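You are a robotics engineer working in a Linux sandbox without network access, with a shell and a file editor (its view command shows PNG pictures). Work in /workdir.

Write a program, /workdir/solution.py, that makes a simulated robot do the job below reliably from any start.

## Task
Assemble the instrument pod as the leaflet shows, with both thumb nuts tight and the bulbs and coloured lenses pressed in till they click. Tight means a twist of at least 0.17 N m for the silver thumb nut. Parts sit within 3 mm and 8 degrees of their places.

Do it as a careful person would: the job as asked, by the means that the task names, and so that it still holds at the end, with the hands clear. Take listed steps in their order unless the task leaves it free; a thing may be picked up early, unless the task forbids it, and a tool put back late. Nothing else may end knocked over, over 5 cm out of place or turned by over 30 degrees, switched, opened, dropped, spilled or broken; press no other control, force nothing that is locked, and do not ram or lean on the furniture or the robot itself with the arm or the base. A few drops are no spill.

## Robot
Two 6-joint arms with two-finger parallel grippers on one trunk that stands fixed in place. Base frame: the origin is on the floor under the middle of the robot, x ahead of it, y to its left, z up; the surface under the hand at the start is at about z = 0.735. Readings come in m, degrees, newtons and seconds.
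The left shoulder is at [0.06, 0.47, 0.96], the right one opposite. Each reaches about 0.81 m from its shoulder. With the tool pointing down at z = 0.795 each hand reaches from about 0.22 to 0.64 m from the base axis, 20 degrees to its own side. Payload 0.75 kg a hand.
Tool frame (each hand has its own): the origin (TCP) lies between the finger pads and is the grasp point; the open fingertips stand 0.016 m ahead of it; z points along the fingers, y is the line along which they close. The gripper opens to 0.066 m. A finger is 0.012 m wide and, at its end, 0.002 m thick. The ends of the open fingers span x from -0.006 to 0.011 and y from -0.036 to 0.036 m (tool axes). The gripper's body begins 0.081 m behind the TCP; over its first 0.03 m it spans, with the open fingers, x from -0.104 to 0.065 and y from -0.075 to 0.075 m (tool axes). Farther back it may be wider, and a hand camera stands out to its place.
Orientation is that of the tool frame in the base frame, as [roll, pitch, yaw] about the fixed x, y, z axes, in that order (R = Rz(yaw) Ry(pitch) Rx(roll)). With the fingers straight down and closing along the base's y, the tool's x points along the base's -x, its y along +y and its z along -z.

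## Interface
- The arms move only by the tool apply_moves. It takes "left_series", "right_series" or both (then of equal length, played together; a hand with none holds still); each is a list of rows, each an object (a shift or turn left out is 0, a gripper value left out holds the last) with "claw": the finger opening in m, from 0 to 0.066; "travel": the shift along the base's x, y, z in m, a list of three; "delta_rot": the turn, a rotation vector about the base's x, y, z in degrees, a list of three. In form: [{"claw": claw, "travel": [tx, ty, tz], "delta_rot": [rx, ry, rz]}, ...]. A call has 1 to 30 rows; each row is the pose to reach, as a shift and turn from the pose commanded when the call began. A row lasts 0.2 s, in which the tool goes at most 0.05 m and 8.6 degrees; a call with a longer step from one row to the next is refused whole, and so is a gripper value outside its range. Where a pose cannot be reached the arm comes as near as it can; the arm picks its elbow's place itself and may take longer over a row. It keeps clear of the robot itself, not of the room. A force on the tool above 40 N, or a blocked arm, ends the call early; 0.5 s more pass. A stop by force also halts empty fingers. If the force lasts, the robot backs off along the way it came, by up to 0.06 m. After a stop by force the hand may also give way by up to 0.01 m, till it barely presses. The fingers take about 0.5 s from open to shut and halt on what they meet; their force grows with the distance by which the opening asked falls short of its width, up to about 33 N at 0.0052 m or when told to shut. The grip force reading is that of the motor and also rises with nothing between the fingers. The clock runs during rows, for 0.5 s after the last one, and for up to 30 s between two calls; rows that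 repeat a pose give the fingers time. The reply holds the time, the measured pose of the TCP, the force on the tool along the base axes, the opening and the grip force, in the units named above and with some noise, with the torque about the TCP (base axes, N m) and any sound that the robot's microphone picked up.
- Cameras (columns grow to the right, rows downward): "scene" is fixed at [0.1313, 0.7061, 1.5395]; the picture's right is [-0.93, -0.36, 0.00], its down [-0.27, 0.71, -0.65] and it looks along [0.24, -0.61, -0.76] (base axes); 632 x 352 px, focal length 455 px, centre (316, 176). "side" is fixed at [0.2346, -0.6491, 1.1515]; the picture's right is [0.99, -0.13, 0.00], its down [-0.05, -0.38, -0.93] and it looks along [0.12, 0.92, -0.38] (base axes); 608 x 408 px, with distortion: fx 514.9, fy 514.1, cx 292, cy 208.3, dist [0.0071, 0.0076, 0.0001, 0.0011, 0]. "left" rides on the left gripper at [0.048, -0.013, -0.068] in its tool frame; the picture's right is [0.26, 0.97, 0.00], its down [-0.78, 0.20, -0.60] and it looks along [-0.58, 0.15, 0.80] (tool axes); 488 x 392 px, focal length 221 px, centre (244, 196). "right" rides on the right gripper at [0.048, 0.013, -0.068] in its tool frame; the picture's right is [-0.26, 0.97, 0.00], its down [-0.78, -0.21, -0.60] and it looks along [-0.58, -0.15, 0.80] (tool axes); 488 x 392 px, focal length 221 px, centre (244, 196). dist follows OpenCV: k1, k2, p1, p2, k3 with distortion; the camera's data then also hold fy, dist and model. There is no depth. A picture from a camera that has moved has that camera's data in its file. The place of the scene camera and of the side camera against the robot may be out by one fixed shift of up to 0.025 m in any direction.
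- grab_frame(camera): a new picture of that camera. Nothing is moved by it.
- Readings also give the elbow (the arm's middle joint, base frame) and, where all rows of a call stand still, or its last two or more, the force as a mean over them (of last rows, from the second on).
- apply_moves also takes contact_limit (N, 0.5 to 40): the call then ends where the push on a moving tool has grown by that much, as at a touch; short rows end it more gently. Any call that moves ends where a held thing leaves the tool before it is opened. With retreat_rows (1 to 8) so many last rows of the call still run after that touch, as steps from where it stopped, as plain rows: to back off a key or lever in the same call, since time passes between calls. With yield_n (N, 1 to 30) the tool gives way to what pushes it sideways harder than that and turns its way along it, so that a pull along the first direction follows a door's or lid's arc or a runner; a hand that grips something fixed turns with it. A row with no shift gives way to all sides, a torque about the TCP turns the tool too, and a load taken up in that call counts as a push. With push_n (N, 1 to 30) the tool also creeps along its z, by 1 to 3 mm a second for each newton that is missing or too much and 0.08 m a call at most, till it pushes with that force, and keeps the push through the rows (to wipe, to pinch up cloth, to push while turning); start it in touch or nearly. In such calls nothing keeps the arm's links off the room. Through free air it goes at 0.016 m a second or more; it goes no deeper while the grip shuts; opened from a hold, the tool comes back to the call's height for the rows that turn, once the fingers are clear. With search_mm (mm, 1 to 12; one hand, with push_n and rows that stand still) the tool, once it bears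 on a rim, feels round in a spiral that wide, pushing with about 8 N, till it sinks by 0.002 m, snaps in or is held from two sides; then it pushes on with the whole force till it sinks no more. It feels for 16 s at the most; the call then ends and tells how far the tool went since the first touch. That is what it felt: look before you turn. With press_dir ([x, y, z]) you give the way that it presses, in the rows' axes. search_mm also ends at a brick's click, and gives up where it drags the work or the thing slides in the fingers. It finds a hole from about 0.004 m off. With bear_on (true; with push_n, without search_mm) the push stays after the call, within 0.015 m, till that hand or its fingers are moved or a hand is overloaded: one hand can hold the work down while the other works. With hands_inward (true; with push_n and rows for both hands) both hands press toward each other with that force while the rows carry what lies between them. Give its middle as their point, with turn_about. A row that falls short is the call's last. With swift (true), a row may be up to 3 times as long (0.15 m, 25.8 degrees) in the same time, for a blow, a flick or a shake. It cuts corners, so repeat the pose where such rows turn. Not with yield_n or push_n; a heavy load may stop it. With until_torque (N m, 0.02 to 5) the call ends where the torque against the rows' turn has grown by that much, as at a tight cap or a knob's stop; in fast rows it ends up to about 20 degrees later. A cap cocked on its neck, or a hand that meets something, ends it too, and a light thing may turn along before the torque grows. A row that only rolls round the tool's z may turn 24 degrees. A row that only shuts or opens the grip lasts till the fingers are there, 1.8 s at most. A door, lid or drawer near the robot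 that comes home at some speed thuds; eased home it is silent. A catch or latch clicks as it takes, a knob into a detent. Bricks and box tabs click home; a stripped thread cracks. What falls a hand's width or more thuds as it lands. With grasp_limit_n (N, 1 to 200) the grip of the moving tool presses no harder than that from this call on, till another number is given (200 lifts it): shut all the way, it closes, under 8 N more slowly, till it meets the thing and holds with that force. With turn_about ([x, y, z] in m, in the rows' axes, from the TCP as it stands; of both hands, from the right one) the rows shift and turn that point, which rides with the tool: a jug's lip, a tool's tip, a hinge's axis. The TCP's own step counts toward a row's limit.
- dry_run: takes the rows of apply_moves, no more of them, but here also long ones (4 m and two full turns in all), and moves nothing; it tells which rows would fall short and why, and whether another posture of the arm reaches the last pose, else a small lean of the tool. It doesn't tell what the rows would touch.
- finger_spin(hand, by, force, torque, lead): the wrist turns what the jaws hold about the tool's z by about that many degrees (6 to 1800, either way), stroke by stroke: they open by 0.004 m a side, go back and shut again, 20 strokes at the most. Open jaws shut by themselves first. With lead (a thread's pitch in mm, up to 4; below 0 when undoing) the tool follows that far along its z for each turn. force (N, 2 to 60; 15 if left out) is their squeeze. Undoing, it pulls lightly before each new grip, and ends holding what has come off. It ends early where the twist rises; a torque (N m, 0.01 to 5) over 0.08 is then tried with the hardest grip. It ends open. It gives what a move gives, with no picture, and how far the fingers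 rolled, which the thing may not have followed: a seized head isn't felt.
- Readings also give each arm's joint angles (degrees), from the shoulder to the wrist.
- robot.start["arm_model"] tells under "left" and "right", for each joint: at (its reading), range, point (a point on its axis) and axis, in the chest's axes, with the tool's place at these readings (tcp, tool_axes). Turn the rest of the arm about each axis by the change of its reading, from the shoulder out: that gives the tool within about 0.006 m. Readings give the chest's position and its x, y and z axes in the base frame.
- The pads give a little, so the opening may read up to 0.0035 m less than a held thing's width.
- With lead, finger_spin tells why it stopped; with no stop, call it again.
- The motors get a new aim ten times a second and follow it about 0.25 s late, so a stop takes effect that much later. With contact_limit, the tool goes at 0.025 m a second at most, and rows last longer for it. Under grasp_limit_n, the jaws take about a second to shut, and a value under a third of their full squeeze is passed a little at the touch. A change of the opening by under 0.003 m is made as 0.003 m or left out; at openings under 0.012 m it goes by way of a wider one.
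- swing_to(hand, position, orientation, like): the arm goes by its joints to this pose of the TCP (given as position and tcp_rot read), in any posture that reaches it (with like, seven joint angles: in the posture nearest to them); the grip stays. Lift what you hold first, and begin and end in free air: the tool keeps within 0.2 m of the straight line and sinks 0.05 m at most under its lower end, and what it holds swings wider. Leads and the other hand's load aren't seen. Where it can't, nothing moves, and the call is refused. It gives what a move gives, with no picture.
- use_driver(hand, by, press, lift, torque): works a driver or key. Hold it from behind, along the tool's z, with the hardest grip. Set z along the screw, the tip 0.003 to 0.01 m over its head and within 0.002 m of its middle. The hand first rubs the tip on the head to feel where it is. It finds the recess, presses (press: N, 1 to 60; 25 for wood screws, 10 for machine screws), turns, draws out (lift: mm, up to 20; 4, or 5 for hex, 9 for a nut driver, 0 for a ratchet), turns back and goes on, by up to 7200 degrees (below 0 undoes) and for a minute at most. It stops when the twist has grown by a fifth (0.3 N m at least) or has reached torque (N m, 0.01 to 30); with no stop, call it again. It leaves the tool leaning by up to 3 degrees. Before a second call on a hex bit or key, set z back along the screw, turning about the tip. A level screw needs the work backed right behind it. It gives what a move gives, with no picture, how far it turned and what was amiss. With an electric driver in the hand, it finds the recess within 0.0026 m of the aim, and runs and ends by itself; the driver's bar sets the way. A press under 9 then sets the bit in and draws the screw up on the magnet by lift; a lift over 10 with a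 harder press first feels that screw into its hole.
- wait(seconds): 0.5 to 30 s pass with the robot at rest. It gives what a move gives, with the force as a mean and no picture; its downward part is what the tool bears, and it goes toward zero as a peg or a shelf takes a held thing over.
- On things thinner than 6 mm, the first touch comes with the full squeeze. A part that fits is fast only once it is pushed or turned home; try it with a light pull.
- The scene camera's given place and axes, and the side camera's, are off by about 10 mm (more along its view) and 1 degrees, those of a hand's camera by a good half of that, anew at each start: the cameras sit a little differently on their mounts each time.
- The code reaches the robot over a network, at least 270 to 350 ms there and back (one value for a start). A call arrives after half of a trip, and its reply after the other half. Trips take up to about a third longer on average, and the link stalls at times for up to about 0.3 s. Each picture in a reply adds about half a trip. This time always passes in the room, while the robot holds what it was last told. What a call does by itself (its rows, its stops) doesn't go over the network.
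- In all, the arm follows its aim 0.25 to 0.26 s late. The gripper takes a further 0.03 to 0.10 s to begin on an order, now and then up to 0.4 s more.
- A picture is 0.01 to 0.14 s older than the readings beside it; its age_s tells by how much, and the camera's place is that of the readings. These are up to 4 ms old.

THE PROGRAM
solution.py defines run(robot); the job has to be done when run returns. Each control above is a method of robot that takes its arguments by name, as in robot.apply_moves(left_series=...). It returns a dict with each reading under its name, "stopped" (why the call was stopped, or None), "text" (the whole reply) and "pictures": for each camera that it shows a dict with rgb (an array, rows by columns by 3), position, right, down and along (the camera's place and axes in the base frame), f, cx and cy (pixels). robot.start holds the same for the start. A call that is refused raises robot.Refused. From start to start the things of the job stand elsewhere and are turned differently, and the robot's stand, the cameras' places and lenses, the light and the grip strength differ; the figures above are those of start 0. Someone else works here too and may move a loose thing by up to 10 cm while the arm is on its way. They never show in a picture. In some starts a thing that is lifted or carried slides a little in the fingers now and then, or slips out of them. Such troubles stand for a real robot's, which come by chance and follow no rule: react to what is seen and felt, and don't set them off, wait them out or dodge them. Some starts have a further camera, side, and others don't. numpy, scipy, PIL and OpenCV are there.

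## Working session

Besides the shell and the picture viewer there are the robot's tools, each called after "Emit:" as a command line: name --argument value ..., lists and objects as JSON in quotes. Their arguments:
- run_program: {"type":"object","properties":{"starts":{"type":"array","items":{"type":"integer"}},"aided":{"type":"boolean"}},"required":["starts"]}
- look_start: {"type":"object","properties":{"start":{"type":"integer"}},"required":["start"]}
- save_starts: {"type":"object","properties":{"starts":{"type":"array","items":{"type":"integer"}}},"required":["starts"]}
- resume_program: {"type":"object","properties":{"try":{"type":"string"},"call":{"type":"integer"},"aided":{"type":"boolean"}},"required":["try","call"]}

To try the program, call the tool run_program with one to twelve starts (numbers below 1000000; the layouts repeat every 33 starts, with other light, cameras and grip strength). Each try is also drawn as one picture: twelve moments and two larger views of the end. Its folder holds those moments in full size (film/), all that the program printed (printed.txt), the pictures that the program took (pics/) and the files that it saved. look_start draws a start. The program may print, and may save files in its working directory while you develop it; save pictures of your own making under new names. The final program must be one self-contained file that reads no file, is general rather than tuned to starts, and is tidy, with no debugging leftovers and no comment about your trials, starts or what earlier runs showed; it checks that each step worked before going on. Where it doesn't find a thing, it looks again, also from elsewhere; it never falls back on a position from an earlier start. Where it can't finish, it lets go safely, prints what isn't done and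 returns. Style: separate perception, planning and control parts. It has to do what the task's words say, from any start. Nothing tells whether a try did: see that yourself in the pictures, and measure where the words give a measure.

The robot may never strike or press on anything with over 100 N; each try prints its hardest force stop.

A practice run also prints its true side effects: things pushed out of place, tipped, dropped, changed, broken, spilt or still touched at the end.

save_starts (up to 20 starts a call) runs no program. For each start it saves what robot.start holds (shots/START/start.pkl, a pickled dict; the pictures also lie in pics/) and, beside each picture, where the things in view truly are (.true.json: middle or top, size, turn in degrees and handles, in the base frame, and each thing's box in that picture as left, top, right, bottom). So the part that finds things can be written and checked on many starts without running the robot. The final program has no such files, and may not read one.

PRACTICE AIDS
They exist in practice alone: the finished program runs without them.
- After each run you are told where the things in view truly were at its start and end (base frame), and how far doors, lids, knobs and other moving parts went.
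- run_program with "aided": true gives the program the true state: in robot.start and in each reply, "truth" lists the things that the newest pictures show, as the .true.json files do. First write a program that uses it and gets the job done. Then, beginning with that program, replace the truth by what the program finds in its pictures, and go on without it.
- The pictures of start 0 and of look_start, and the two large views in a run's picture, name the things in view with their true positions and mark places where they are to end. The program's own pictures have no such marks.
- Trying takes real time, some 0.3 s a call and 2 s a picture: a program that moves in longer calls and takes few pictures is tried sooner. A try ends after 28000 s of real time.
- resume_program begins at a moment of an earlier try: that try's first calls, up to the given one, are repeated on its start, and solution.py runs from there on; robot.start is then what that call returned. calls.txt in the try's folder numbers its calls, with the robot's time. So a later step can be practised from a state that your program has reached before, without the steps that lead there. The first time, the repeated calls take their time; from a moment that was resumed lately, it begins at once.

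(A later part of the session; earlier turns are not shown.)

```bash
cd /workdir && cat x4.py x6.py && cat m14.py m16.py && cat build.py && grep -n "Teamwork" -A75 src/f_planning.py | sed -n 1,130p
```

```text
def wrap_(owner,name,before=None,after=None):
    f=getattr(owner,name) if not isinstance(owner,dict) else owner[name]
    def g(*a,**k):
        if before: before(*a,**k)
        try: r=f(*a,**k)
        except Failed as e:
            if name in('plan','inspect','enter','fit','tighten'): log('  FAILED in',name,e)
            raise
        if after: after(r,*a,**k)
        return r
    if isinstance(owner,dict): owner[name]=g
    else: setattr(owner,name,g)
G=globals();ST={}
def fmt(x,n=1): return '['+' '.join('%.*f'%(n,v) for v in np.ravel(x))+']'
def tell(name):
    spy=ST['spy']
    if not any('board' in t['name'] for t in spy.things.values()) or not spy.find('pod back'): return
    pod=spy.find('pod back')[0];W=inv(level([*pod[0][:2],0],pod[1]+90*DEG))
    log('  truth',*['%s %s t%s y%.0f;'%(t['name'].split()[-1],fmt(carry(W,p)/MM,0),t['tilt'],wrap(y+yaw_of(W)+90*DEG)/DEG) for p,y,t in spy.find(name.split()[-1] if 'lens' not in name and 'gauge' not in name else name.split()[0],True) if np.linalg.norm(carry(W,p)[:2]*[2,1])<.14 and kind_of(t['name'])],'pod',fmt(pod[0][:2]/MM,0),'%.0f'%(pod[1]/DEG+90))
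def tilts(tr,K): return '%.0f/%.0f'%tuple(np.arccos(np.clip(-T[2,2],-1,1))/DEG*np.sign(-T[2,0]+1e-6) for T in(tr.start@tr.grip.approach,tr.goal@tr.grip.tool))+(' MAKESHIFT %.1f w%.0f skew%.0f'%(tr.grip.taking,tr.grip.width/MM,np.linalg.norm(gap(tr.grip.tool,tr.grip.approach)[3:])/DEG) if tr.grip.taking else '')+' roll%.0f'%(np.arcsin((tr.start@tr.grip.approach)[2,1])/DEG)
wrap_(G,'calibrate',after=lambda r,arm,s:(log('calibrated',arm.hand,len(r),fmt(np.linalg.norm(arm.calibration.errors(arm.calibration.x),axis=1),0),'stand %.0f'%(arm.calibration.stand_front/MM)),ST.setdefault('survey',[]).extend(pack(v,h=arm.hand) for v in r)))
wrap_(Scene,'take_stock',after=lambda r,s,*a:log('stock',*['%s%s t%.0f'%(p.kind.name[:5],fmt(p.middle/MM,0),np.arccos(np.clip(p.pose[2,2],-1,1))/DEG) for p in s.loose()]))
_fs=fit_shape
def fit_shape(views,edges_for,pose,*a):
    f=_fs(views,edges_for,pose,*a);ST['fit']=(f,edges_for,pose,views);return f
def pod_seen(r,s,views,*a):
    f,ef,p,_=ST['fit'];mark(ef(views[-1],f.pose,2).points);log('  pod %.2f/%d'%(f.share,f.good),fmt(gap(p,f.pose)/U6))
wrap_(Scene,'see_pod',after=pod_seen)
def dials_seen(r,s,view):
    f,ef,p,_=ST['fit'];log('  dials',r,'%.2f/%d'%(f.share,f.good),fmt(gap(p,f.pose)/U6))
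wrap_(Scene,'dials_in_place',after=dials_seen)
_refine=refine
def refine(views,kind,pose,steady):
    s=_refine(views,kind,pose,steady);ST.setdefault('ref',[]).append(s)
    if sys._getframe(1).f_code.co_name=='sits': mark(kind.edges(views[-1],s.pose,2).points);log('  sits score %.2f'%s.score,fmt(untwist(s.pose@inv(pose),carry(pose,kind.middle))/U6))
    return s
_kf=Kind.fit
def kf(kind,views,pose,*a):
    f=_kf(kind,views,pose,*a);by=sys._getframe(1).f_code.co_name
    if by in('pick','tighten') and len(views)==1: mark(kind.edges(views[-1],f.pose,2).points);log('  %s share %.2f'%(by,f.share),fmt(untwist(f.pose@inv(pose),carry(pose,kind.middle))/U6))
    return f
Kind.fit=kf
wrap_(Assembly,'sits',after=lambda r,job,v,part:(log('  sits',r),tell(part.kind.name)))
def inspected(r,b,arm,part):
    for k,v in enumerate(r): mark(part.kind.edges(v,part.pose,2).points,k-len(r))
    log('  inspect',part.kind.name,arm.hand,fmt(part.middle/MM,0),*['%.2f/t%.0f%s'%(s.score,np.arccos(np.clip(s.pose[2,2],-1,1))/DEG,'' if s.steady else 'u') for s in sorted(ST['ref'],key=lambda s:-s.score)[:5]],'views',len(r))
wrap_(Bench,'inspect',before=lambda *a:ST.update(ref=[]),after=inspected)
def held_seen(f,view,mount,held,grasped,opening):
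    w=View(view.rgb,view.focal,view.centre,mount);mark(carry(view.pose@inv(mount),held.kind.edges(w,f.pose,2,finger_solids(opening)).points))
    log('  held %.2f/%d'%(f.share,f.good),fmt(untwist(f.pose@inv(held.pose),held.middle)/U6),'open %.1f'%(opening/MM))
wrap_(G,'see_held',after=held_seen)
wrap_(Bench,'pick',before=lambda b,p,tr,v:log('PICK',p.kind.name,b.arms[tr.hand].hand,'final' if tr.final else 'relay',tilts(tr,p.kind),'cost %.1f open %.0f/%.0f'%(tr.cost,tr.opening/MM,tr.release/MM)))
wrap_(Bench,'plan');wrap_(Assembly,'enter');wrap_(Assembly,'fit',before=lambda b,s:log('SEAT',s.kind.name,s.place))
wrap_(Arm,'settle',after=lambda r,arm,goal,*a,**k:log('  settle',fmt(gap(goal,arm.pose)/U6)))
wrap_(Arm,'push',after=lambda r,arm,pose,a,b:log('  push %.0f'%b,fmt(gap(pose,arm.pose)/U6),fmt(arm.link.reply[arm.hand+'_ft_force'],0)))
wrap_(Assembly,'descend',after=lambda r,b,arm,*a:(log('  height %.1f'%r),arm.look(),tell(arm.held.kind.name)))
wrap_(Bench,'lose',before=lambda b,p:log('LOSE',p.kind.name,fmt(p.middle/MM,0)))
wrap_(G,'plan_teamwork',after=lambda t,*a:log('TEAM',t.hand,t.lean,t.half,fmt(carry(t.brace,FINGERTIPS)/MM,0)));wrap_(Assembly,'tighten');wrap_(Assembly,'thumb',before=lambda *a:log('THUMB'))
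def print(*a): log('PRINT',*a)
exec(open('/workdir/x6.py').read())
KINDS={k.name:k for k in STOCK}
def checkpoint(job,n):
    return dict(n=n,call=len(CALLS),reply={k:v for k,v in job.link.reply.items() if k!='pictures'},arms=[(a.calibration.x,a.calibration.rough_base,a.calibration.nominal_mount,a.white_balance,a.aim,a.parked,a.calibration.stand_front) for a in job.arms],pod=job.scene.pod,parts=[(p.kind.name,p.pose,p.steady,p.seat) for p in job.scene.parts])
def restore(spy,ck):
    job=Assembly.__new__(Assembly);job.link=Link(spy);job.link.reply=ck['reply'];job.scene=Scene();job.scene.pod=job.scene.pod_as_seen=ck['pod'];job.arms=[];job.misses=[[],[]]
    job.scene.parts=[Part(KINDS[n],*r) for n,*r in ck['parts']];CALLS.extend([('',{},{})]*ck['call'])
    for h,(x,rb,nm,wb,aim,parked,sf) in zip(SIDE,ck['arms']):
        a=Arm.__new__(Arm);a.link,a.hand,a.calibration,a.white_balance,a.held,a.parked=job.link,h,Calibration(h,nm,rb),wb,None,parked;job.link.aims[h]=aim;a.calibration.stand_front=sf;a.calibration.x=x;a.grasp=None;job.arms.append(a)
    return job
def run(robot):
    spy=ST['spy']=Spy(robot);CK=[]
    if RESUME: ck=[c for c in pickle.load(open('/workdir/runs/%s/V.pkl'%RESUME[0],'rb'))['CK'] if c['n']==RESUME[1]][0];job=restore(spy,ck)
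    else: job=Assembly(spy)
    def save(): dump(CK=CK,survey=ST.get('survey'),things=[(t['name'],p,y,t) for p,y,t in spy.find('')] if spy.things and not RESUME else [],cal=[(a.calibration.x,a.calibration.rough_base,a.calibration.nominal_mount) for a in job.arms],scene=(job.scene.pod,[(p.kind.name,p.pose,p.steady,p.seat) for p in job.scene.parts]))
    try:
        if not RESUME: job.survey()
        for n,seat in enumerate(SEATS):
            if n in SKIPS.get(START,SKIP) or (RESUME and n<ck['n']): continue
            CK.append(checkpoint(job,n));log('CK',n);job.misses=[[],[]];ST['n']=n
            try:
                part=persist(TRIES,lambda _: job.fit(seat))
                if seat.kind is NUT: persist(3,lambda _: job.tighten(part))
                save()
            except Failed as e:
                log('GAVE UP',n,e)
                if n==5: break
            except Exception:
                log('EXC',traceback.format_exc()[-900:]);job.withdraw()
                if n==5: break
        for arm in job.arms: arm.park()
    except Exception: log(traceback.format_exc()[-900:])
    log('END cpu %.0f wall %.0f mem %d'%(time.process_time(),time.time()-T0,__import__('resource').getrusage(0).ru_maxrss/1e3),'fitted',len(job.scene.fitted()));save()
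T0=time.time();STRIP=();THUMB=();import os;START=int(os.getcwd().split('start')[-1]);RESUME=None;SKIP=();SKIPS={};TRIES=4
def nut_yaw(arm,what):
    R=arm.link.reply;h=arm.hand;t=R[h+'_ft_torque'];T=arm.pose;w=arm.opening/MM;arm.look();spy=ST['spy'];pod=spy.find('pod back')[0]
    ns=spy.find('nut',True)
    if not ns: log('  NUT',what,'not seen');return
    n=min(ns,key=lambda n:np.linalg.norm(n[0]-arm.pose[:3,3]));y=wrap(n[1]-pod[1])/DEG
    log('  NUT',what,'hand %.1f z %.1f'%(np.arctan2(T[1,1],T[0,1])/DEG,T[2,3]/MM),'tq',fmt(t,2),'w %.1f'%w,fmt(R[h+'_ft_force'],0),'| yaw %.0f z %.0f pod %.0f'%(y,n[0][2]/MM,pod[1]/DEG+90),fmt(pod[0][:2]/MM,0));return y
_sweep=Arm.sweep
def sweep(arm,poses,push=0.,**o):
    r=_sweep(arm,poses,push,**o)
    if o and AIDED: nut_yaw(arm,'until %.2f %s from %.0f'%(o['until_torque'],'through' if r else 'STOP',np.arctan2(poses[0][1,1],poses[0][0,1])/DEG))
    return r
Arm.sweep=sweep;AIDED=True
_rd=Assembly.run_down
def run_down(job,arm,team,nut,brace):
    _rd(job,arm,team,nut,brace)
    if START in STRIP and len(job.scene.fitted(NUT))>1:
        slow=team.stroke(arm.calibration,nut,24,40)
        for lim in (.25,.3,.36,.45,.6):
            brace();log('STRIP',lim);job.stroke(arm,slow,lim)
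_press=Assembly.press
def press(job,arm,tool,most):
    _press(job,arm,tool,6 if START in THUMB and arm.held and ST['n'] in (0,2,8,10) else most)
Assembly.press=press
Assembly.run_down=run_down
import re,sys,glob
for f in sorted(glob.glob('/workdir/runs/%s_start*/log.txt'%sys.argv[1])):
    txt=open(f).read()
    for n in (6,7):
        m=re.search(r'CK %d\n(.*?)(CK %d\n|END)'%(n,n+1),txt,re.S)
        if not m: continue
        out=[];y0=None;tot=0;team=''
        for l in m.group(1).split('\n'):
            if 'truth nut' in l and not team:
                c=[(abs(float(b)-(95 if n==6 else -95)),float(y)) for a,b,z,y in re.findall(r'nut \[(\S+) (\S+) (\S+)\] t\S+ y(\S+);',l)]
                y0=min(c)[1]-90
            if 'TEAM' in l:
                if not team: team=' '.join(l.split('TEAM')[1].split()[:3]);y0+=90
                else: out.append('|')
            if 'STRIP' in l: out.append('S')
            k=re.search(r'NUT until (\S+) (\w+) from (\S+) hand (\S+) z (\S+) tq \[\S+ \S+ (\S+)\] w (\S+) .* yaw (\S+) z (\S+)',l)
            if k:
                y=float(k[8]);d=(y0-y+30)%360-30;tot+=d;y0=y
                if tot>2100 or k[2]=='STOP': out.append('%s%s:%+.0f(%s%s)'%(k[1][1:],'S' if k[2]=='STOP' else 't',tot-2160,k[6].replace('0.','.'),'' if float(k[7])>22 else ' w%.0f'%float(k[7])))
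        print(f.split('start')[1][:2],n,team,*out)
import re,sys,glob,numpy as np,cv2
tiles=[]
for f in sorted(glob.glob('/workdir/runs/%s_start*/log.txt'%sys.argv[1])):
    txt=open(f).read()
    for n in (6,7):
        m=re.search(r'CK %d\n(.*?)(CK %d\n|END)'%(n,n+1),txt,re.S)
        if not m or ' M ' not in m[1]: continue
        im=np.full((200,330,3),255,np.uint8);y0=None;tot=0
        X=lambda a:int(20+a*1.7);Y=lambda t:int(180-t*330)
        for t in(0,.1,.2,.3,.4,.5): cv2.line(im,(0,Y(t)),(330,Y(t)),(200,200,200))
        for a in range(0,181,30): cv2.line(im,(X(a),0),(X(a),200),(220,220,220))
        for l in m[1].split('\n'):
            if ' M ' not in l: continue
            for i,(h,tz,tt,w,y) in enumerate(re.findall(r'(\S+):(\S+)/([-\d.]+)(w\d+)?\((-?\d+)\)',l)):
                y=float(y);tot+=0 if y0 is None else (y0-y+180)%360-180;y0=y
                if i: cv2.circle(im,(X(tot),Y(float(tt))),2,(255,0,0) if not w else (0,0,255),-1)
        cv2.putText(im,f.split('start')[1][:2]+'/%d '%n+' '.join(re.search(r'TEAM (.*)',m[1])[1].split()[:3]),(3,14),0,.5,(0,0,0));tiles.append(im)
tiles+=[tiles[0]*0]*(-len(tiles)%4)
cv2.imwrite('/workdir/v/a.png',np.vstack([np.hstack(tiles[i:i+4]) for i in range(0,len(tiles),4)]))
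import glob,sys
code=''.join(open(f).read() for f in sorted(glob.glob('/workdir/src/[a-z]_*.py')))
open('/workdir/core.py','w').write(code)
if len(sys.argv)>1: open('/workdir/solution.py','w').write(code if sys.argv[1]=='final' else code+'\n'+open('/workdir/devkit.py').read()+'\n'+open(sys.argv[1]).read()+'\n'.join(sys.argv[2:])+'\n')
480:class Teamwork:
481-    """The hand that turns a nut, by index, its lean and half its stroke (degrees), and the other hand's pose."""
482-    hand: int
483-    lean: float
484-    half: float
485-    brace: np.ndarray = None
486-
487-    def stroke(self, calibration, nut, count=28, span=None):
488-        """The tool's poses along a clockwise stroke about the nut's axis, or along its first degrees."""
489-        yaws = self.half - np.linspace(0, span or 2 * self.half, count)
490-        grip = grip_at((0, 0, 10), 3.5, 0, self.lean, FINGERTIPS[0] / MM * ramp(self.lean, 30, 0))
491-        return level(nut, heading_to(calibration, nut) + yaws * DEG) @ grip
492-
493-
494-def plan_teamwork(calibrations, pod, nut, obstacles):
495-    """The best way for the two hands to tighten the nut at a place. A hand that leans reaches farther."""
496-    options = []
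497-    for hand, lean, half in itertools.product(range(2), (0, 15, 22, 30, 38, 45), (108, 80, 60, 45, 30)):
498:        team, worker = Teamwork(hand, lean, half), calibrations[hand]
499-        poses = team.stroke(worker, nut, 11)
500-        q = worker.joints(poses, 1)
501-        cost = strain(worker, np.vstack([q, worker.joints(shift(0.03 * Z) @ poses[:1], 1)]), TURNING_OPENING).max()
502-        options.append((cost + lean / 15 + 60 / half, team, poses, q))
503-    spots = carry(pod, BRACE_SPOTS)
504-    lever = np.linalg.norm(spots - nut, axis=1)
505-    for cost, team, poses, q in sorted(options, key=lambda option: option[0]):
506-        if np.isfinite(cost) and clearance(poses, TURNING_OPENING, obstacles)[1].min() > 6 * MM:
507-            helper, balls = calibrations[1 - team.hand], arm_balls(calibrations[team.hand].hand, q)
508-            spot_costs = np.where(lever > 0.06, 3 * ramp(lever, 0.17, 0.05), np.inf)
509-            team.brace = plan_press(helper, spots, spot_costs, balls, obstacles)[1]
510-            if team.brace is not None:
511-                return team
512-    raise Failed("the hands cannot both get to the pod")
```

```bash
cd /workdir && python3 m16.py 022; for s in 41 57; do grep -h " M \|CK [67]\|TEAM" runs/022_start$s/log.txt | sed -E 's/:[-0-9.]+\//:/g' | cut -c1-190; done; ls runs | tail -14
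```

```text
[117 198s] CK 6
[155 257s] TEAM 0 0 108 [-22 -87 40]
[246 520s]   M 0 0.0:-0.03(95) 4.2:0.04(91) 7.5:0.11(88) 11.8:0.07(83) 15.7:0.13(79) 19.7:0.13(75) wait 19.8:0.11 pod 0
[264 541s]   M 1 0.1:-0.01(76) 4.1:0.06(71) 7.5:0.12(68) 11.5:0.15(64) 16.2:0.11(59) 19.7:0.11(56) wait 19.8:0.11 pod 0
[281 561s]   M 2 0.0:-0.03(56) 4.0:0.11(52) 7.5:0.17(49) 11.3:0.24(46) 15.6:0.16(45) 19.7:0.16(46) wait 19.8:0.16 pod -1
[298 581s]   M 3 0.2:0.00(45) 3.6:0.23(42) 6.9:0.35(39) 10.9:0.35(37) 14.9:0.36(36) 19.4:0.33(35) wait 19.6:0.23 pod -1
[315 601s]   M 4 -0.1:-0.06(35) 3.8:0.20(35) 7.2:0.25(35) 11.3:0.27(35) 15.1:0.29(34) 19.4:0.32(33) wait 19.6:0.23 pod -1
[334 624s]   M 5 0.3:-0.02(33) 3.8:0.16(30) 7.4:0.21(26) 11.6:0.23(22) 15.5:0.19(19) 19.2:0.24(15) wait 19.5:0.21 pod -2
[351 644s]   M 6 0.4:-0.03(15) 3.8:0.19(11) 8.1:0.06(10) 12.0:0.20(10) 15.4:0.21(7) 19.5:0.22(4) wait 19.9:0.08 pod -2
[368 664s]   M 7 0.2:0.02(4) 3.8:0.21(1) 7.6:0.24(-3) 11.4:0.25(-7) 15.2:0.33(-10) 19.6:0.23(-14) wait 19.8:0.11 pod -3
[386 686s]   M 8 0.0:-0.00(-15) 3.5:0.36(-17) 7.7:0.30(-18) 11.4:0.29(-19) 15.5:0.26(-19) 19.2:0.28(-19) wait 20.0:0.11 pod -3
[404 707s]   M 9 -0.1:0.07(-19) 3.0:0.29(-20) 7.3:0.29(-24) 11.3:0.29(-27) 15.0:0.38(-30) 19.5:0.32(-31) wait 19.8:0.21 pod -3
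[421 728s]   M 10 0.0:0.02(-32) 3.6:0.24(-32) 7.5:0.18(-32) 11.7:0.21(-32) 15.4:0.25(-32) 19.6:0.33(-33) wait 19.9:0.04 pod -3
[432 746s] CK 7
[473 809s] TEAM 1 0 108 [27 89 40]
[569 1082s]   M 0 0.0:0.05(-124) 3.5:0.12(-128) 7.5:0.14(-132) 11.6:0.10(-136) 15.7:0.08(-140) 19.7:0.11(-144) wait 19.7:0.13 pod -3
[586 1102s]   M 1 0.1:-0.06(-144) 3.6:0.15(-148) 7.7:0.15(-152) 11.7:0.13(-156) 15.5:0.12(-160) 19.6:0.17(-164) wait 19.6:0.06 pod -3
[603 1122s]   M 2 -0.0:0.01(-164) 3.7:0.13(-167) 7.9:0.13(-172) 11.6:0.18(-174) 15.7:0.13(-178) 19.5:0.18(178) wait 19.7:0.13 pod -4
[622 1145s]   M 3 -0.1:0.01(178) 3.5:0.15(174) 7.3:0.20(171) 11.5:0.22(168) 15.4:0.20(165) 19.6:0.20(162) wait 19.8:0.12 pod -4
[639 1165s]   M 4 -0.1:-0.03(162) 3.3:0.20(159) 7.2:0.23(155) 11.2:0.19(151) 15.4:0.26(148) 19.5:0.22(144) wait 19.8:0.09 pod -5
[657 1186s]   M 5 -0.1:-0.07(143) 3.3:0.32(140) 7.5:0.28(136) 11.3:0.28(132) 15.5:0.33(128) 19.4:0.29(124) wait 19.9:0.17 pod -5
[676 1210s]   M 6 -0.0:-0.04(124) 3.5:0.24(123) 7.5:0.11(123) 11.6:0.20(123) 15.6:0.28(123) 19.4:0.30(123) wait 19.8:0.17 pod -6
[695 1234s]   M 7 -0.1:-0.05(123) 3.1:0.32(120) 7.4:0.30(117) 11.3:0.28(117) 15.5:0.15(117) 19.4:0.21(117) wait 19.5:0.19 pod -7
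[713 1255s]   M 8 0.1:0.05(116) 3.5:0.38(117) 7.2:0.36(115) 10.8:0.35(113) 15.0:0.29(113) 19.3:0.16(113) wait 20.1:0.09 pod -8
[732 1278s]   M 9 -0.3:0.01(113) 3.5:0.22(113) 7.4:0.29(113) 11.5:0.34(112) 15.5:0.30(111) 19.2:0.31(110) wait 19.6:0.17 pod -8
[750 1300s]   M 10 -0.1:-0.07(110) 3.4:0.25(110) 7.5:0.25(111) 11.4:0.29(110) 15.1:0.28(110) 19.3:0.26(109) wait 19.5:0.14 pod -9
021_start56
021_start57
021_start61
021_start63
021_start64
022_start34
022_start38
022_start41
022_start43
022_start48
022_start51
022_start57
022_start60
022_start62
```

View /workdir/v/a.png

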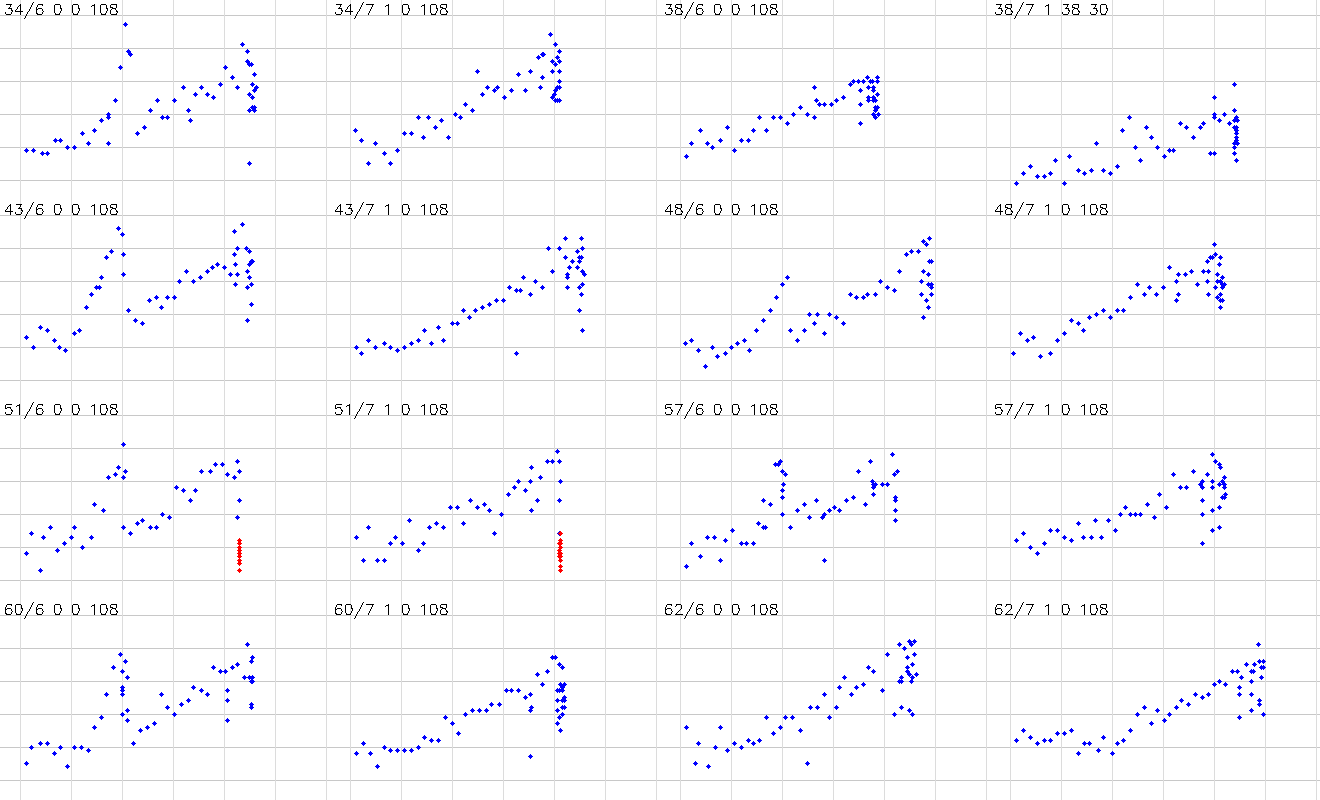

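```bash
cd /workdir && sed -n '/CK 6/,/CK 7/p' runs/022_start51/log.txt | grep -A40 " M 6 " | sed -E 's/:[-0-9.]+\//:/g' | cut -c1-170 | head -40; python3 m14.py 021 | cut -c1-250; cat devkit.py | head -70
```

```text
[362 656s]   M 6 0.2:-0.07(-10) 3.3:0.27(-13) 7.4:0.33(-17) 11.6:0.33(-22) 15.1:0.35(-25) 19.1:0.35(-29) wait 19.6:0.16 pod -3
[364 659s]   pod 0.76/28 [0.7 0.3 -0.0 0.1 -0.0 -0.2]
[365 661s]   settle [-0.1 -0.2 0.4 -0.1 -0.2 -0.0]
[379 676s]   M 7 0.1:-0.01(-29) 3.4:0.32(-32) 7.1:0.31(-36) 11.1:0.36(-38) 15.6:0.19(-38) 19.6:0.24(-39) wait 19.7:0.17 pod -4
[381 678s]   pod 0.69/25 [2.1 0.7 -0.1 0.0 0.0 -0.8]
[382 680s]   settle [0.5 -0.6 -0.1 -0.1 0.0 0.2]
[391 690s]    > apply_moves stopped in row 2 (left hand): the held thing left the tool; the commanded pose is now the measured one stopped in row 2 (left hand): the held 
[394 695s]   M 8 -0.3:0.00(-39) 3.1:0.33(-39) 7.9:0.05w22(-39) 11.6:0.12w22(-39) 16.4:0.03w0(-39) wait 16.3:0.03w0 pod -6
[398 701s]   push 9 [-0.4 1.7 0.6 0.1 -0.2 0.1] [4 4 6]
[399 701s]   pod 0.69/27 [4.3 4.7 -0.1 0.0 0.1 -3.0]
[401 705s]   settle [-0.9 -0.1 -0.2 0.0 0.1 0.1]
[402 707s]    > apply_moves stopped in row 1 (left hand): the held thing left the tool; the commanded pose is now the measured one stopped in row 1 (left hand): the held 
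[416 722s]   M 9 0.3:0.00w0(-39) 4.2:0.09w0(-39) 8.4:0.08w0(-39) 12.3:0.03w0(-39) 16.3:0.11w0(-39) 20.5:0.06w0(-39) wait 20.5:0.06w0 pod -5
[418 724s]   pod 0.54/22 [0.4 13.6 0.1 -0.1 -0.0 -2.1]
[419 726s]   settle [-0.6 -0.4 -0.1 -0.1 0.0 -0.0]
[433 741s]   M 10 0.1:0.02w0(-39) 4.0:0.08w0(-39) 8.0:0.12w0(-39) 11.9:0.05w0(-39) 15.9:0.10w0(-39) 20.1:0.07w0(-39) wait 20.2:0.07w0 pod -3
[444 759s]   pod 0.31/112 [-4.2 9.6 -0.4 0.1 -0.0 -0.3]
[446 762s]   pod 0.13/31 [4.7 4.8 -4.0 -0.1 0.2 -0.2]
[448 764s]   pod 0.60/291 [4.6 0.7 -0.7 0.1 0.3 -3.3]
[455 775s]   pod 0.62/330 [-0.3 0.1 -0.2 0.3 0.3 0.2]
[455 775s]   pod 0.61/325 [-0.0 0.0 -0.2 0.3 0.3 -0.0]
[455 775s]   sits score 0.89 [0.8 0.6 1.0 -1.5 -1.1 -0.0]
[455 775s]   sits True
[455 775s]   truth nut [0 95 44] t0 y-39; pod [6 23] -3
[455 775s] CK 7
33 6 0 0 108 .12t:-3(-.04) .12S:+24(-.17) .22S:+59(-.14) .22S:+59(-.22)
33 7 1 15 60 .12t:+8(-.01) .12S:+38(-.16) .22t:+64(.10) .22S:+72(-.29) .22S:+72(-.28)
34 6 
34 7 
41 6 0 0 108 .12t:-9(.09) .12S:+45(-.32) .22S:+56(-.31) .22S:+65(-.30)
41 7 1 0 108 .12t:-7(.02) .12S:+19(-.20) .22t:+55(.22) .22t:+64(.15) .22S:+65(-.04 w0) | .12S:+62(-.30) .22S:+62(-.13) .22S:+62(-.07 w0) | .12S:+67(-.22) .22t:+91(.16) .22S:+93(-.18) .22t:+122(.03) .22S:+126(-.24)
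48 6 0 0 108 .12t:-16(-.01) .12S:+38(-.21) .22S:+58(-.28) .22S:+62(-.13)
48 7 1 0 108 .12t:+15(.09) .12S:+53(-.27) .22S:+74(-.15) .22S:+75(-.13) S .25S:+75(-.24) S .30t:+78(.18) S .36S:+78(-.02 w0) | .12S:+73(-.32) .22S:+74(-.15) .22S:+74(-.06 w0) | .12S:+74(-.17) .22S:+75(-.17) .22S:+75(-.13) S .25S:+75(-.04 w0)
51 6 0 0 108 .12t:-9(.07) .12S:+39(-.19) .22S:+73(-.13) .22S:+86(-.11)
51 7 1 0 108 .12t:-4(-.05) .12S:+89(-.22) .22t:+124(.13) .22S:+126(-.33) .22S:+127(.02 w0) | .12S:+129(-.21) .22S:+147(-.01) .22t:+170(.22) .22S:+170(-.24)
54 6 0 0 108 .12t:-17(.01) .12S:+35(-.25) .22t:+58(.21) .22S:+61(-.15) .22S:+69(-.21)
54 7 1 0 108 .12t:+15(.09) .12S:+25(-.22) .22S:+28(-.09) .22S:+67(.01)
55 6 0 0 108 .12t:-16(.09) .12S:+49(-.23) .22S:+69(-.18) .22S:+73(-.18)
55 7 1 0 108 .12t:+2(.11) .12S:+35(-.18) .22S:+64(-.12) .22S:+66(-.27) S .25S:+66(-.05 w0) | .12S:+70(-.25) .22S:+70(-.09) .22S:+70(-.04) S .25S:+73(-.06) S .30S:+74(-.04 w0) | .12S:+72(-.28) .22S:+73(-.18) .22S:+73(-.02 w0)
56 6 0 0 108 .12t:-7(.08) .12S:+47(-.20) .22S:+77(-.25) .22S:+84(-.28)
56 7 1 0 108 .12t:-1(.10) .12S:+33(-.23) .22S:+69(.04) .22S:+71(-.15) S .25t:+79(-.06 w21) S .30S:+79(.01 w0) | .12S:+76(-.34) .22S:+76(-.26) .22S:+77(-.03 w0) | .12S:+76(-.32) .22S:+78(-.11) .22S:+78(-.28) S .25S:+77(-.14) S .30S:+78(-.05 w0)
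57 6 0 0 108 .12t:-10(.00) .12S:+45(-.25) .22t:+66(.12) .22S:+66(-.03) .22S:+67(-.22)
57 7 1 0 108 .12t:-11(.12) .12S:+23(-.10) .22S:+40(-.07 w0) | .12S:+41(-.24) .22t:+49(.17 w18) .22t:+53(.27) .22S:+53(-.02 w0) | .12S:+62(-.18) .22t:+94(.19) .22t:+98(.00 w20)
61 6 0 0 108 .12t:-12(.01) .12S:+31(-.19) .22t:+55(.22) .22S:+57(-.17) .22S:+58(-.02 w0) | .12S:+61(-.27) .22S:+63(-.14) .22S:+65(-.16)
61 7 1 0 108 .12t:-3(-.05) .12S:+61(-.25) .22S:+71(-.13) .22S:+71(-.09)
63 6 0 0 108 .12t:-19(.09) .12S:+38(-.25) .22S:+71(.00) .22S:+72(.01 w0) | .12S:+76(-.25) .22S:+85(-.12) .22S:+100(-.16)
63 7 1 0 108 .12t:-1(.08) .12S:+36(-.27) .22t:+73(.16) .22S:+73(-.19) .22S:+73(-.26)
64 6 0 0 108 .12t:-11(-.04) .12S:+39(-.26) .22S:+66(-.22) .22S:+65(-.03)
64 7 1 0 108 .12t:+8(-.06) .12S:+39(-.06) .22t:+69(.12) .22S:+70(-.03 w0) | .12S:+71(-.27) .22S:+71(-.03) .22S:+72(-.08)
import pickle,time,traceback,re,sys
np.set_printoptions(precision=2,suppress=True,linewidth=190)
U6=np.repeat([MM,DEG],3)
L=open('log.txt','w');CALLS=[];VIEWS=[];FITS=[];NOW=[0.]
_print=print
def log(*a): _print('[%d %.0fs]'%(len(CALLS),NOW[0]),*a,file=L,flush=True)
def extra(r): return [l for l in r['text'].split('\n') if l and not re.match(r'(t:|left_|right_|chest|\w+ joints allow)',l)]
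class Spy:
    "wraps the robot: remembers the truth and logs the calls"
    def __init__(s,robot):
        s.robot=robot;s.start=robot.start;s.Refused=robot.Refused;s.things={};s.last=[];s.note(robot.start)
    def note(s,r):
        for t in r.get('truth') or []:
            key=[k for k,o in s.things.items() if o['name']==t['name'] and (('bulb' not in t['name'] and 'nut' not in t['name']) or np.linalg.norm(np.subtract(o['centre'],t['centre']))<.008)]
            s.things[key[0] if key else len(s.things)]=t
        s.last=r.get('truth') or s.last
    def __getattr__(s,k):
        def f(**kw):
            try: r=getattr(s.robot,k)(**kw)
            except s.Refused as e: log('REFUSED',k,e);raise
            s.note(r);CALLS.append((k,kw,{a:b for a,b in r.items() if a not in('pictures',)}));NOW[0]=r.get('t',NOW[0])
            if k!='grab_frame':
                x=[l for l in extra(r) if not re.match(r'(Done|Moved|stops so far|The arm (went|swung))',l)]
                if x or r['stopped']: log('   >',k,r['stopped'],' | '.join(x)[:300])
            return r
        return f
    def world(s):
        b=[t for t in s.things.values() if 'board' in t['name']][0]
        return inv(level([*b['centre'][:2],.745],(b['yaw']+90)*DEG)@shift([-.02,0,0]))
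    def find(s,name,last=False):
        W=s.world();return [(carry(W,t['centre']),t.get('yaw',0)*DEG+yaw_of(W),t) for t in (s.last if last else s.things.values()) if name in t['name']]
def pack(v,**kw): return dict(rgb=cv2.imencode('.jpg',np.clip(v.rgb*.8,0,255).astype(np.uint8),[cv2.IMWRITE_JPEG_QUALITY,98,cv2.IMWRITE_JPEG_SAMPLING_FACTOR,cv2.IMWRITE_JPEG_SAMPLING_FACTOR_444])[1],pose=v.pose.copy(),hidden=None if v.hidden is None else np.packbits(v.hidden),**kw)
_look=Arm.look
def look(arm):
    v=_look(arm);VIEWS.append(pack(v,h=arm.hand,q=arm.q,tool=arm.pose,opening=arm.opening,call=len(CALLS),by=sys._getframe(1).f_code.co_name+'<'+sys._getframe(2).f_code.co_name,held=arm.held and (arm.held.kind.name,arm.held.pose),marks=[],truth=CALLS[-1][2].get('truth')));return v
Arm.look=look
def mark(points,n=-1): VIEWS[n]['marks'].append(points)
def dump(**kw): pickle.dump(dict(V=VIEWS,calls=CALLS,**kw),open('V.pkl','wb'))
def kind_of(n): return BULB if 'bulb' in n else NUT if 'nut' in n else FASCIA if 'fascia' in n else GAUGES[0] if 'speed' in n else GAUGES[1] if 'fuel' in n else LENSES[n.split()[0]] if 'lens' in n else None
```

```bash
cd /workdir && grep -n "def see_pod" -B2 -A32 src/e_parts.py; grep -n "def shows_pod" -A12 src/e_parts.py; grep -n "TURNING_OPENING\|NUT_WIDTH\|BRACE_SPOTS" src/[a-g]*.py; grep -n "def grip_at" -A14 src/f_planning.py; grep -n "def plan_press" -A24 src/f_planning.py; grep -n "def heading_to" -A5 src/f_planning.py; grep -n "^NUT\b" -B3 -A6 src/e_parts.py
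```

```text
449-        return rough_pod(views, self.fitted(FASCIA), yaw_of(self.pod))
450-
451:    def see_pod(self, views, guess=None):
452-        """Updates the pod's pose if the pictures show it. As seen, it carries the errors of the arm that saw it."""
453-        prior = spread([5 * MM, 5 * MM, MM], [0.3 * DEG, 0.3 * DEG, 3 * DEG])
454-        fit = fit_shape(views, self.pod_edges, self.pod if guess is None else guess, prior, (12, 8, 6, 4, 3, 2, 2))
455-        if fit.share < 0.55 or fit.good < 30:
456-            return False
457-        self.pod, self.pod_as_seen = level([*fit.pose[:2, 3], 0], yaw_of(fit.pose)), fit.pose
458-        for part in self.fitted():
459-            part.pose = self.pod @ part.seat
460-        return True
461-
462-    def take_stock(self, views, wanted, inside_pod=False):
463-        """Finds loose parts until there are as many of each kind as wanted, if the pictures show them."""
464-        known = [s for p in self.parts if not (inside_pod and p.kind is FASCIA) for s in p.solids]
465-        views = [masked(v, known + ([] if inside_pod else [self.POD_BOX.moved(self.pod)])) for v in views]
466-        for kind, count in wanted.items():
467-            missing = count - sum(p.kind is kind for p in self.parts)
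468-            found = find_parts(views, kind, missing, self.floor_for()) if missing else []
469-            self.parts += found
470-            views = [masked(v, [s for p in found for s in p.solids]) for v in views] if found else views
471-
472-
473-def see_held(view, mount, held, grasped, opening):
474-    """Fits a held part's pose in the tool frame. It may have slid between the fingers, or more rarely turned.
475-
476-    One picture tells little of a small part's distance, which therefore stays near that at which it was grasped.
477-    """
478-    view, fingers = View(view.rgb, view.focal, view.centre, mount), finger_solids(opening)
479-    kind, spin = held.kind, np.r_[0, 0, 0, held.pose[:3, 2]] * 2 * DEG
480-
481-    def fit(slide, metres, degrees, reaches):
482-        scatter = np.diag(np.r_[np.multiply(metres, MM), np.multiply(degrees, DEG)] ** 2) + np.outer(spin, spin)
483-        return kind.fit([view], shift(slide * MM) @ held.pose, np.linalg.inv(scatter), reaches, fingers)
444:    def shows_pod(self, view):
445-        """How many of the pod's edge samples the view takes in."""
446-        return view.sees(self.pod_edges(view, self.pod).points).sum()
447-
448-    def guess_pod(self, views):
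449-        return rough_pod(views, self.fitted(FASCIA), yaw_of(self.pod))
450-
451-    def see_pod(self, views, guess=None):
452-        """Updates the pod's pose if the pictures show it. As seen, it carries the errors of the arm that saw it."""
453-        prior = spread([5 * MM, 5 * MM, MM], [0.3 * DEG, 0.3 * DEG, 3 * DEG])
454-        fit = fit_shape(views, self.pod_edges, self.pod if guess is None else guess, prior, (12, 8, 6, 4, 3, 2, 2))
455-        if fit.share < 0.55 or fit.good < 30:
456-            return False
src/f_planning.py:188:NUT_WIDTH = 24.5 * MM
src/f_planning.py:265:    NUT: Handling(fitting_grips((0, 0, 8), 3.5, NUT_WIDTH, [0], np.arange(-135, 136, 7.5)),
src/f_planning.py:266:                  makeshifts_across((9, 11.5), (3, 1.5), NUT_WIDTH, np.arange(-135, 136, 3.75))
src/f_planning.py:267:                  + makeshifts_across((4.5,), (3, 1.5), NUT_WIDTH, np.r_[-135:-89:7.5, 90:136:7.5])
src/f_planning.py:454:TURNING_OPENING = 0.036
src/f_planning.py:455:BRACE_SPOTS = np.array([(x * side, y, COVER) for side in (1, -1) for x, y in (
src/f_planning.py:501:        cost = strain(worker, np.vstack([q, worker.joints(shift(0.03 * Z) @ poses[:1], 1)]), TURNING_OPENING).max()
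src/f_planning.py:503:    spots = carry(pod, BRACE_SPOTS)
src/f_planning.py:506:        if np.isfinite(cost) and clearance(poses, TURNING_OPENING, obstacles)[1].min() > 6 * MM:
213:def grip_at(point, bite, azimuth=0, pitch=0, aside=0):
214-    """The tool's pose in a part's frame when the fingertips reach past a point by the bite (mm, degrees)."""
215-    return tool_pose(np.array(point) * MM, azimuth * DEG, pitch * DEG) @ shift(np.array([aside, 0, bite]) * MM - FINGERTIPS)
216-
217-
218-def fitting_grips(point, bite, width, azimuths, pitches):
219-    """At the seat the camera should look down on the part, which it does at a negative pitch."""
220-    return [Grip(*[grip_at(point, bite, azimuth, pitch)] * 2, width, 0,
221-                 0.3 * ((pitch + 15) / 45) ** 2 + 2 * ramp(pitch, 0, 30) if abs(pitch) <= 55 else np.inf)
222-            for azimuth in azimuths for pitch in pitches]
223-
224-
225-def makeshifts_across(heights, bites, width, pitches, skews=(0,), cost=0.6):
226-    """Grips across a part's axis; the shallower and the more askew, the less sure."""
227-    grips = []
459:def plan_press(calibration, spots, spot_costs, other_arm, obstacles):
460-    """The cost and the best pose in which shut fingers press down on one of some spots, clear of the other arm."""
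461-    index, yaws, tilts = (a.ravel() for a in np.meshgrid(np.arange(len(spots)), np.arange(-90, 91, 15) * DEG,
462-                                                         np.arange(-45, 46, 7.5) * DEG))
463-    lower_edge = FINGERTIPS + np.clip(tilts / (15 * DEG), -1, 1)[:, None] * 4.5 * MM * X
464-    poses = tool_pose(spots[index], heading_to(calibration, spots[0]) + yaws, tilts) @ shift(-lower_edge)
465-    q, cost = postures(calibration, poses, 0, 0.035)
466-    usable = np.flatnonzero(np.isfinite(cost + spot_costs[index]))
467-    if len(usable):
468-        apart = arms_apart(arm_balls(calibration.hand, q[usable]), other_arm)
469-        cost = (cost + spot_costs[index] + tilts ** 2 + 0.1 * yaws ** 2)[usable]
470-        cost += np.where(apart > ARM_GAP + 5 * MM, 3 * ramp(apart, 0.06, ARM_GAP) ** 2, np.inf)
471-        raised = obstacles[obstacles[:, 2] > spots[0, 2] + 2 * MM]
472-        for k in np.argsort(cost)[:min(60, np.isfinite(cost).sum())]:
473-            pose = poses[usable[k]]
474-            if clearance(pose, 0, raised)[0, 0] > 3 * MM and clearance(pose, 0, obstacles)[1, 0] > 8 * MM:
475-                return cost[k], pose
476-    return np.inf, None
477-
478-
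479-@dataclass
480-class Teamwork:
481-    """The hand that turns a nut, by index, its lean and half its stroke (degrees), and the other hand's pose."""
482-    hand: int
483-    lean: float
110:def heading_to(calibration, point):
111-    d = point - calibration.shoulder()
112-    return np.arctan2(d[1], d[0])
113-
114-
115-def viewpoints(calibration, start, target, distance, yaw, tilt, opening, load):
176-BULB = Kind("bulb", "pale", [lathe("brass", (0, 2.3), (2, 3.7), (7.5, 3.75)), lathe("grey", (7.5, 6), (15.6, 6)),
177-                             lathe("pale", (16.4, 5), (23.5, 5), (26.7, 2.8))], banded=True)
178-LENSES = {tint: lens_kind(tint) for tint in COLLARS}
179:NUT = Kind("thumb nut", "pale", [lathe("grey", (0, 8.7), (2.2, 8.7)), lathe("grey", (2.2, 12), (11.9, 12))],
180-           flat_edges(circle(0, 0, 12, 30), 11.9, LIGHT, 1) + flat_edges(circle(0, 0, 3.1, 20), 11.9, -LIGHT),
181-           flat_edges(circle(0, 0, 3.1, 20), 0, -LIGHT))
182-GAUGES = (gauge_kind("speedometer", 26.9, 125 * DEG, 19), gauge_kind("fuel gauge", 17.8, 60 * DEG, 11))
183-FASCIA = Kind("fascia", "teal", [slab("teal", *((z, rounded_box(*POD_OUTLINE, 8)) for z in (0, FASCIA_TOP))),
184-                                 slab("black", *((z, rounded_box(*BAR, 4, 20)) for z in (FASCIA_TOP, BAR_TOP)))],
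185-              FASCIA_EDGES, outlined=False)
```

```bash
cd /workdir && cat ed.py lint.py && grep -n "def yaw_of" -A3 src/a_geometry.py && grep -n "def wrap" -A3 src/a_geometry.py && grep -n "def resting_prior" -A6 src/*.py && grep -n "    def fit" -A16 src/e_parts.py | sed -n 1,24p && grep -n "^def spread" -A5 src/*.py && sed -n 450,458p src/f_planning.py && sed -n 496,512p src/e_parts.py
```

```text
def sub(f,a,b):
    import glob
    f=glob.glob('/workdir/src/%s_*.py'%f)[0] if len(f)==1 else f
    s=open(f).read();assert s.count(a)==1,(f,a[:60],s.count(a));open(f,'w').write(s.replace(a,b))
def between(f,a,z,b):
    "replaces from a up to (not including) z"
    import glob
    f=glob.glob('/workdir/src/%s_*.py'%f)[0] if len(f)==1 else f
    s=open(f).read();assert s.count(a)==1,(f,a[:60],s.count(a));i=s.index(a);j=s.index(z,i+len(a)) if z else len(s);open(f,'w').write(s[:i]+b+s[j:])
import ast,builtins,re,symtable,sys
src=open('core.py').read();t=ast.parse(src);top=symtable.symtable(src,'core','exec');names={s.get_name() for s in top.get_symbols() if s.is_assigned() or s.is_imported() or s.is_namespace()}
def walk(tb):
    for s in tb.get_symbols():
        if s.is_global() and s.is_referenced() and s.get_name() not in names and not hasattr(builtins,s.get_name()): print('undefined',s.get_name(),'in',tb.get_name())
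        if tb.get_type()=='function' and s.is_local() and not s.is_referenced() and not s.get_name().startswith(('_','.')) and s.get_name()!='self' and not any(c.lookup(s.get_name()) for c in tb.get_children() if s.get_name() in c.get_identifiers()): print('unused local',s.get_name(),'in',tb.get_name())
    for c in tb.get_children(): walk(c)
walk(top)
defs={n.name for n in ast.walk(t) if isinstance(n,(ast.FunctionDef,ast.ClassDef))}|names
print('unused:',[n for n in defs if len(re.findall(r'\b%s\b'%n,src))<2 and n!='run' and not n.startswith('__')])
attrs={n.attr for n in ast.walk(t) if isinstance(n,ast.Attribute) and isinstance(n.value,ast.Name) and n.value.id in('self','arm','helper','part','kind','team','transfer','grip','seat','nut','sites','rests','start','finish')}
known=defs|{n.attr for n in ast.walk(t) if isinstance(n,ast.Attribute) and isinstance(n.ctx,ast.Store)}|{n.id for n in ast.walk(t) if isinstance(n,ast.Name) and isinstance(n.ctx,ast.Store)}
print('odd attrs:',attrs-known)
print('long:',[(i+1,len(l)) for i,l in enumerate(src.split('\n')) if len(l)>120][:60],len(src.split('\n')))
95:def yaw_of(T):
96-    return np.arctan2(T[1, 0], T[0, 0])
97-
98-
91:def wrap(angle):
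92-    return (angle + np.pi) % (2 * np.pi) - np.pi
93-
94-
src/e_parts.py:294:def resting_prior(steady):
src/e_parts.py-295-    return spread([4 * MM, 4 * MM, (0.1 if steady else 4) * MM], np.array([0.5, 0.5, 15]) * DEG if steady else 15 * DEG)
src/e_parts.py-296-
src/e_parts.py-297-
src/e_parts.py-298-@dataclass
src/e_parts.py-299-class Sighting:
src/e_parts.py-300-    pose: np.ndarray
151:    def fit(self, views, pose, prior, reaches=(4, 3, 2, 2), screens=()):
152-        """Fits the part's edges to pictures. A round part keeps the spin it was given."""
153-        fit = fit_shape(views, lambda view, T, reach: self.edges(view, T, reach, screens), pose, prior, reaches,
154-                        self.middle)
155-        if not self.keyed:
156-            fit.pose = fit.pose @ turn(2, -yaw_of(inv(pose) @ fit.pose))
157-        return fit
158-
159-
160-def lens_kind(tint):
161-    return Kind(tint + " lens", tint, [lathe(tint, (0, 3.2), (1.5, 4.25), (7, 4.25)),
162-                                       lathe(tint, (7, 6.3), (14.5, 6.05), (16.7, 5.2), (17.8, 3.3))])
163-
164-
165-def gauge_kind(name, body, angle, length):
166-    needle = joined([line_edges((3, 0.6 * side, DIAL), (length, 0.6 * side, DIAL), side * Y, RED, length)
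167-                     for side in (1, -1)])
--
402:    def fitted(self, *kinds):
403-        return [p for p in self.parts if p.seat is not None and (not kinds or p.kind in kinds)]
404-
405-    def loose(self, *kinds):
406-        return [p for p in self.parts if p.seat is None and (not kinds or p.kind in kinds)]
407-
src/d_calibration.py:99:def spread(metres, radians):
src/d_calibration.py-100-    """Information matrix of a pose that is known to within these lengths and angles."""
src/d_calibration.py-101-    return np.diag(np.r_[np.broadcast_to(metres, 3), np.broadcast_to(radians, 3)] ** -2.0)
src/d_calibration.py-102-
src/d_calibration.py-103-
src/d_calibration.py-104-def fit_shape(views, edges_for, pose, prior, reaches, middle=(0, 0, 0)):
# ======================================================================================
# Planning: pressing with shut fingers, and turning a nut while the other hand holds the pod down
# ======================================================================================

TURNING_OPENING = 0.036
BRACE_SPOTS = np.array([(x * side, y, COVER) for side in (1, -1) for x, y in (
    (22, 92), (30, 78), (35, 20), (30, -30), (31, -53), (28, -75), (22, -92))]) * MM


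    return best


def hidden_by_hand(view, opening, held):
    """Mask of what the fingers and the held part hide from a camera that is posed in the tool frame."""
    mask = silhouette(view, [solid.corners for solid in held.solids] if held else [], 4)
    if held and held.kind is FASCIA:
        holes = [np.c_[circle(0, y, r - 2.5, 24)[0], np.full(24, FASCIA_TOP)] * MM for y, r in FASCIA_HOLES]
        mask &= ~silhouette(view, [carry(held.pose, hole) for hole in holes])
    return mask | silhouette(view, finger_corners(opening), 4)


def stands_at(view, kind, pose):
    """Whether a bulb or a lens shows its tint where the pose puts its head. Highlights may cover half of it."""
    ring = circle(0, 0, 3.5, 12)[0] * MM
    points = carry(pose, np.vstack([np.c_[ring, np.full(12, kind.height - drop * MM)] for drop in (2.5, 7)]))[None]
    return (TINTS[kind.tint](view.colours(view.project(points))) * view.sees(points)).mean() > 0.45
```

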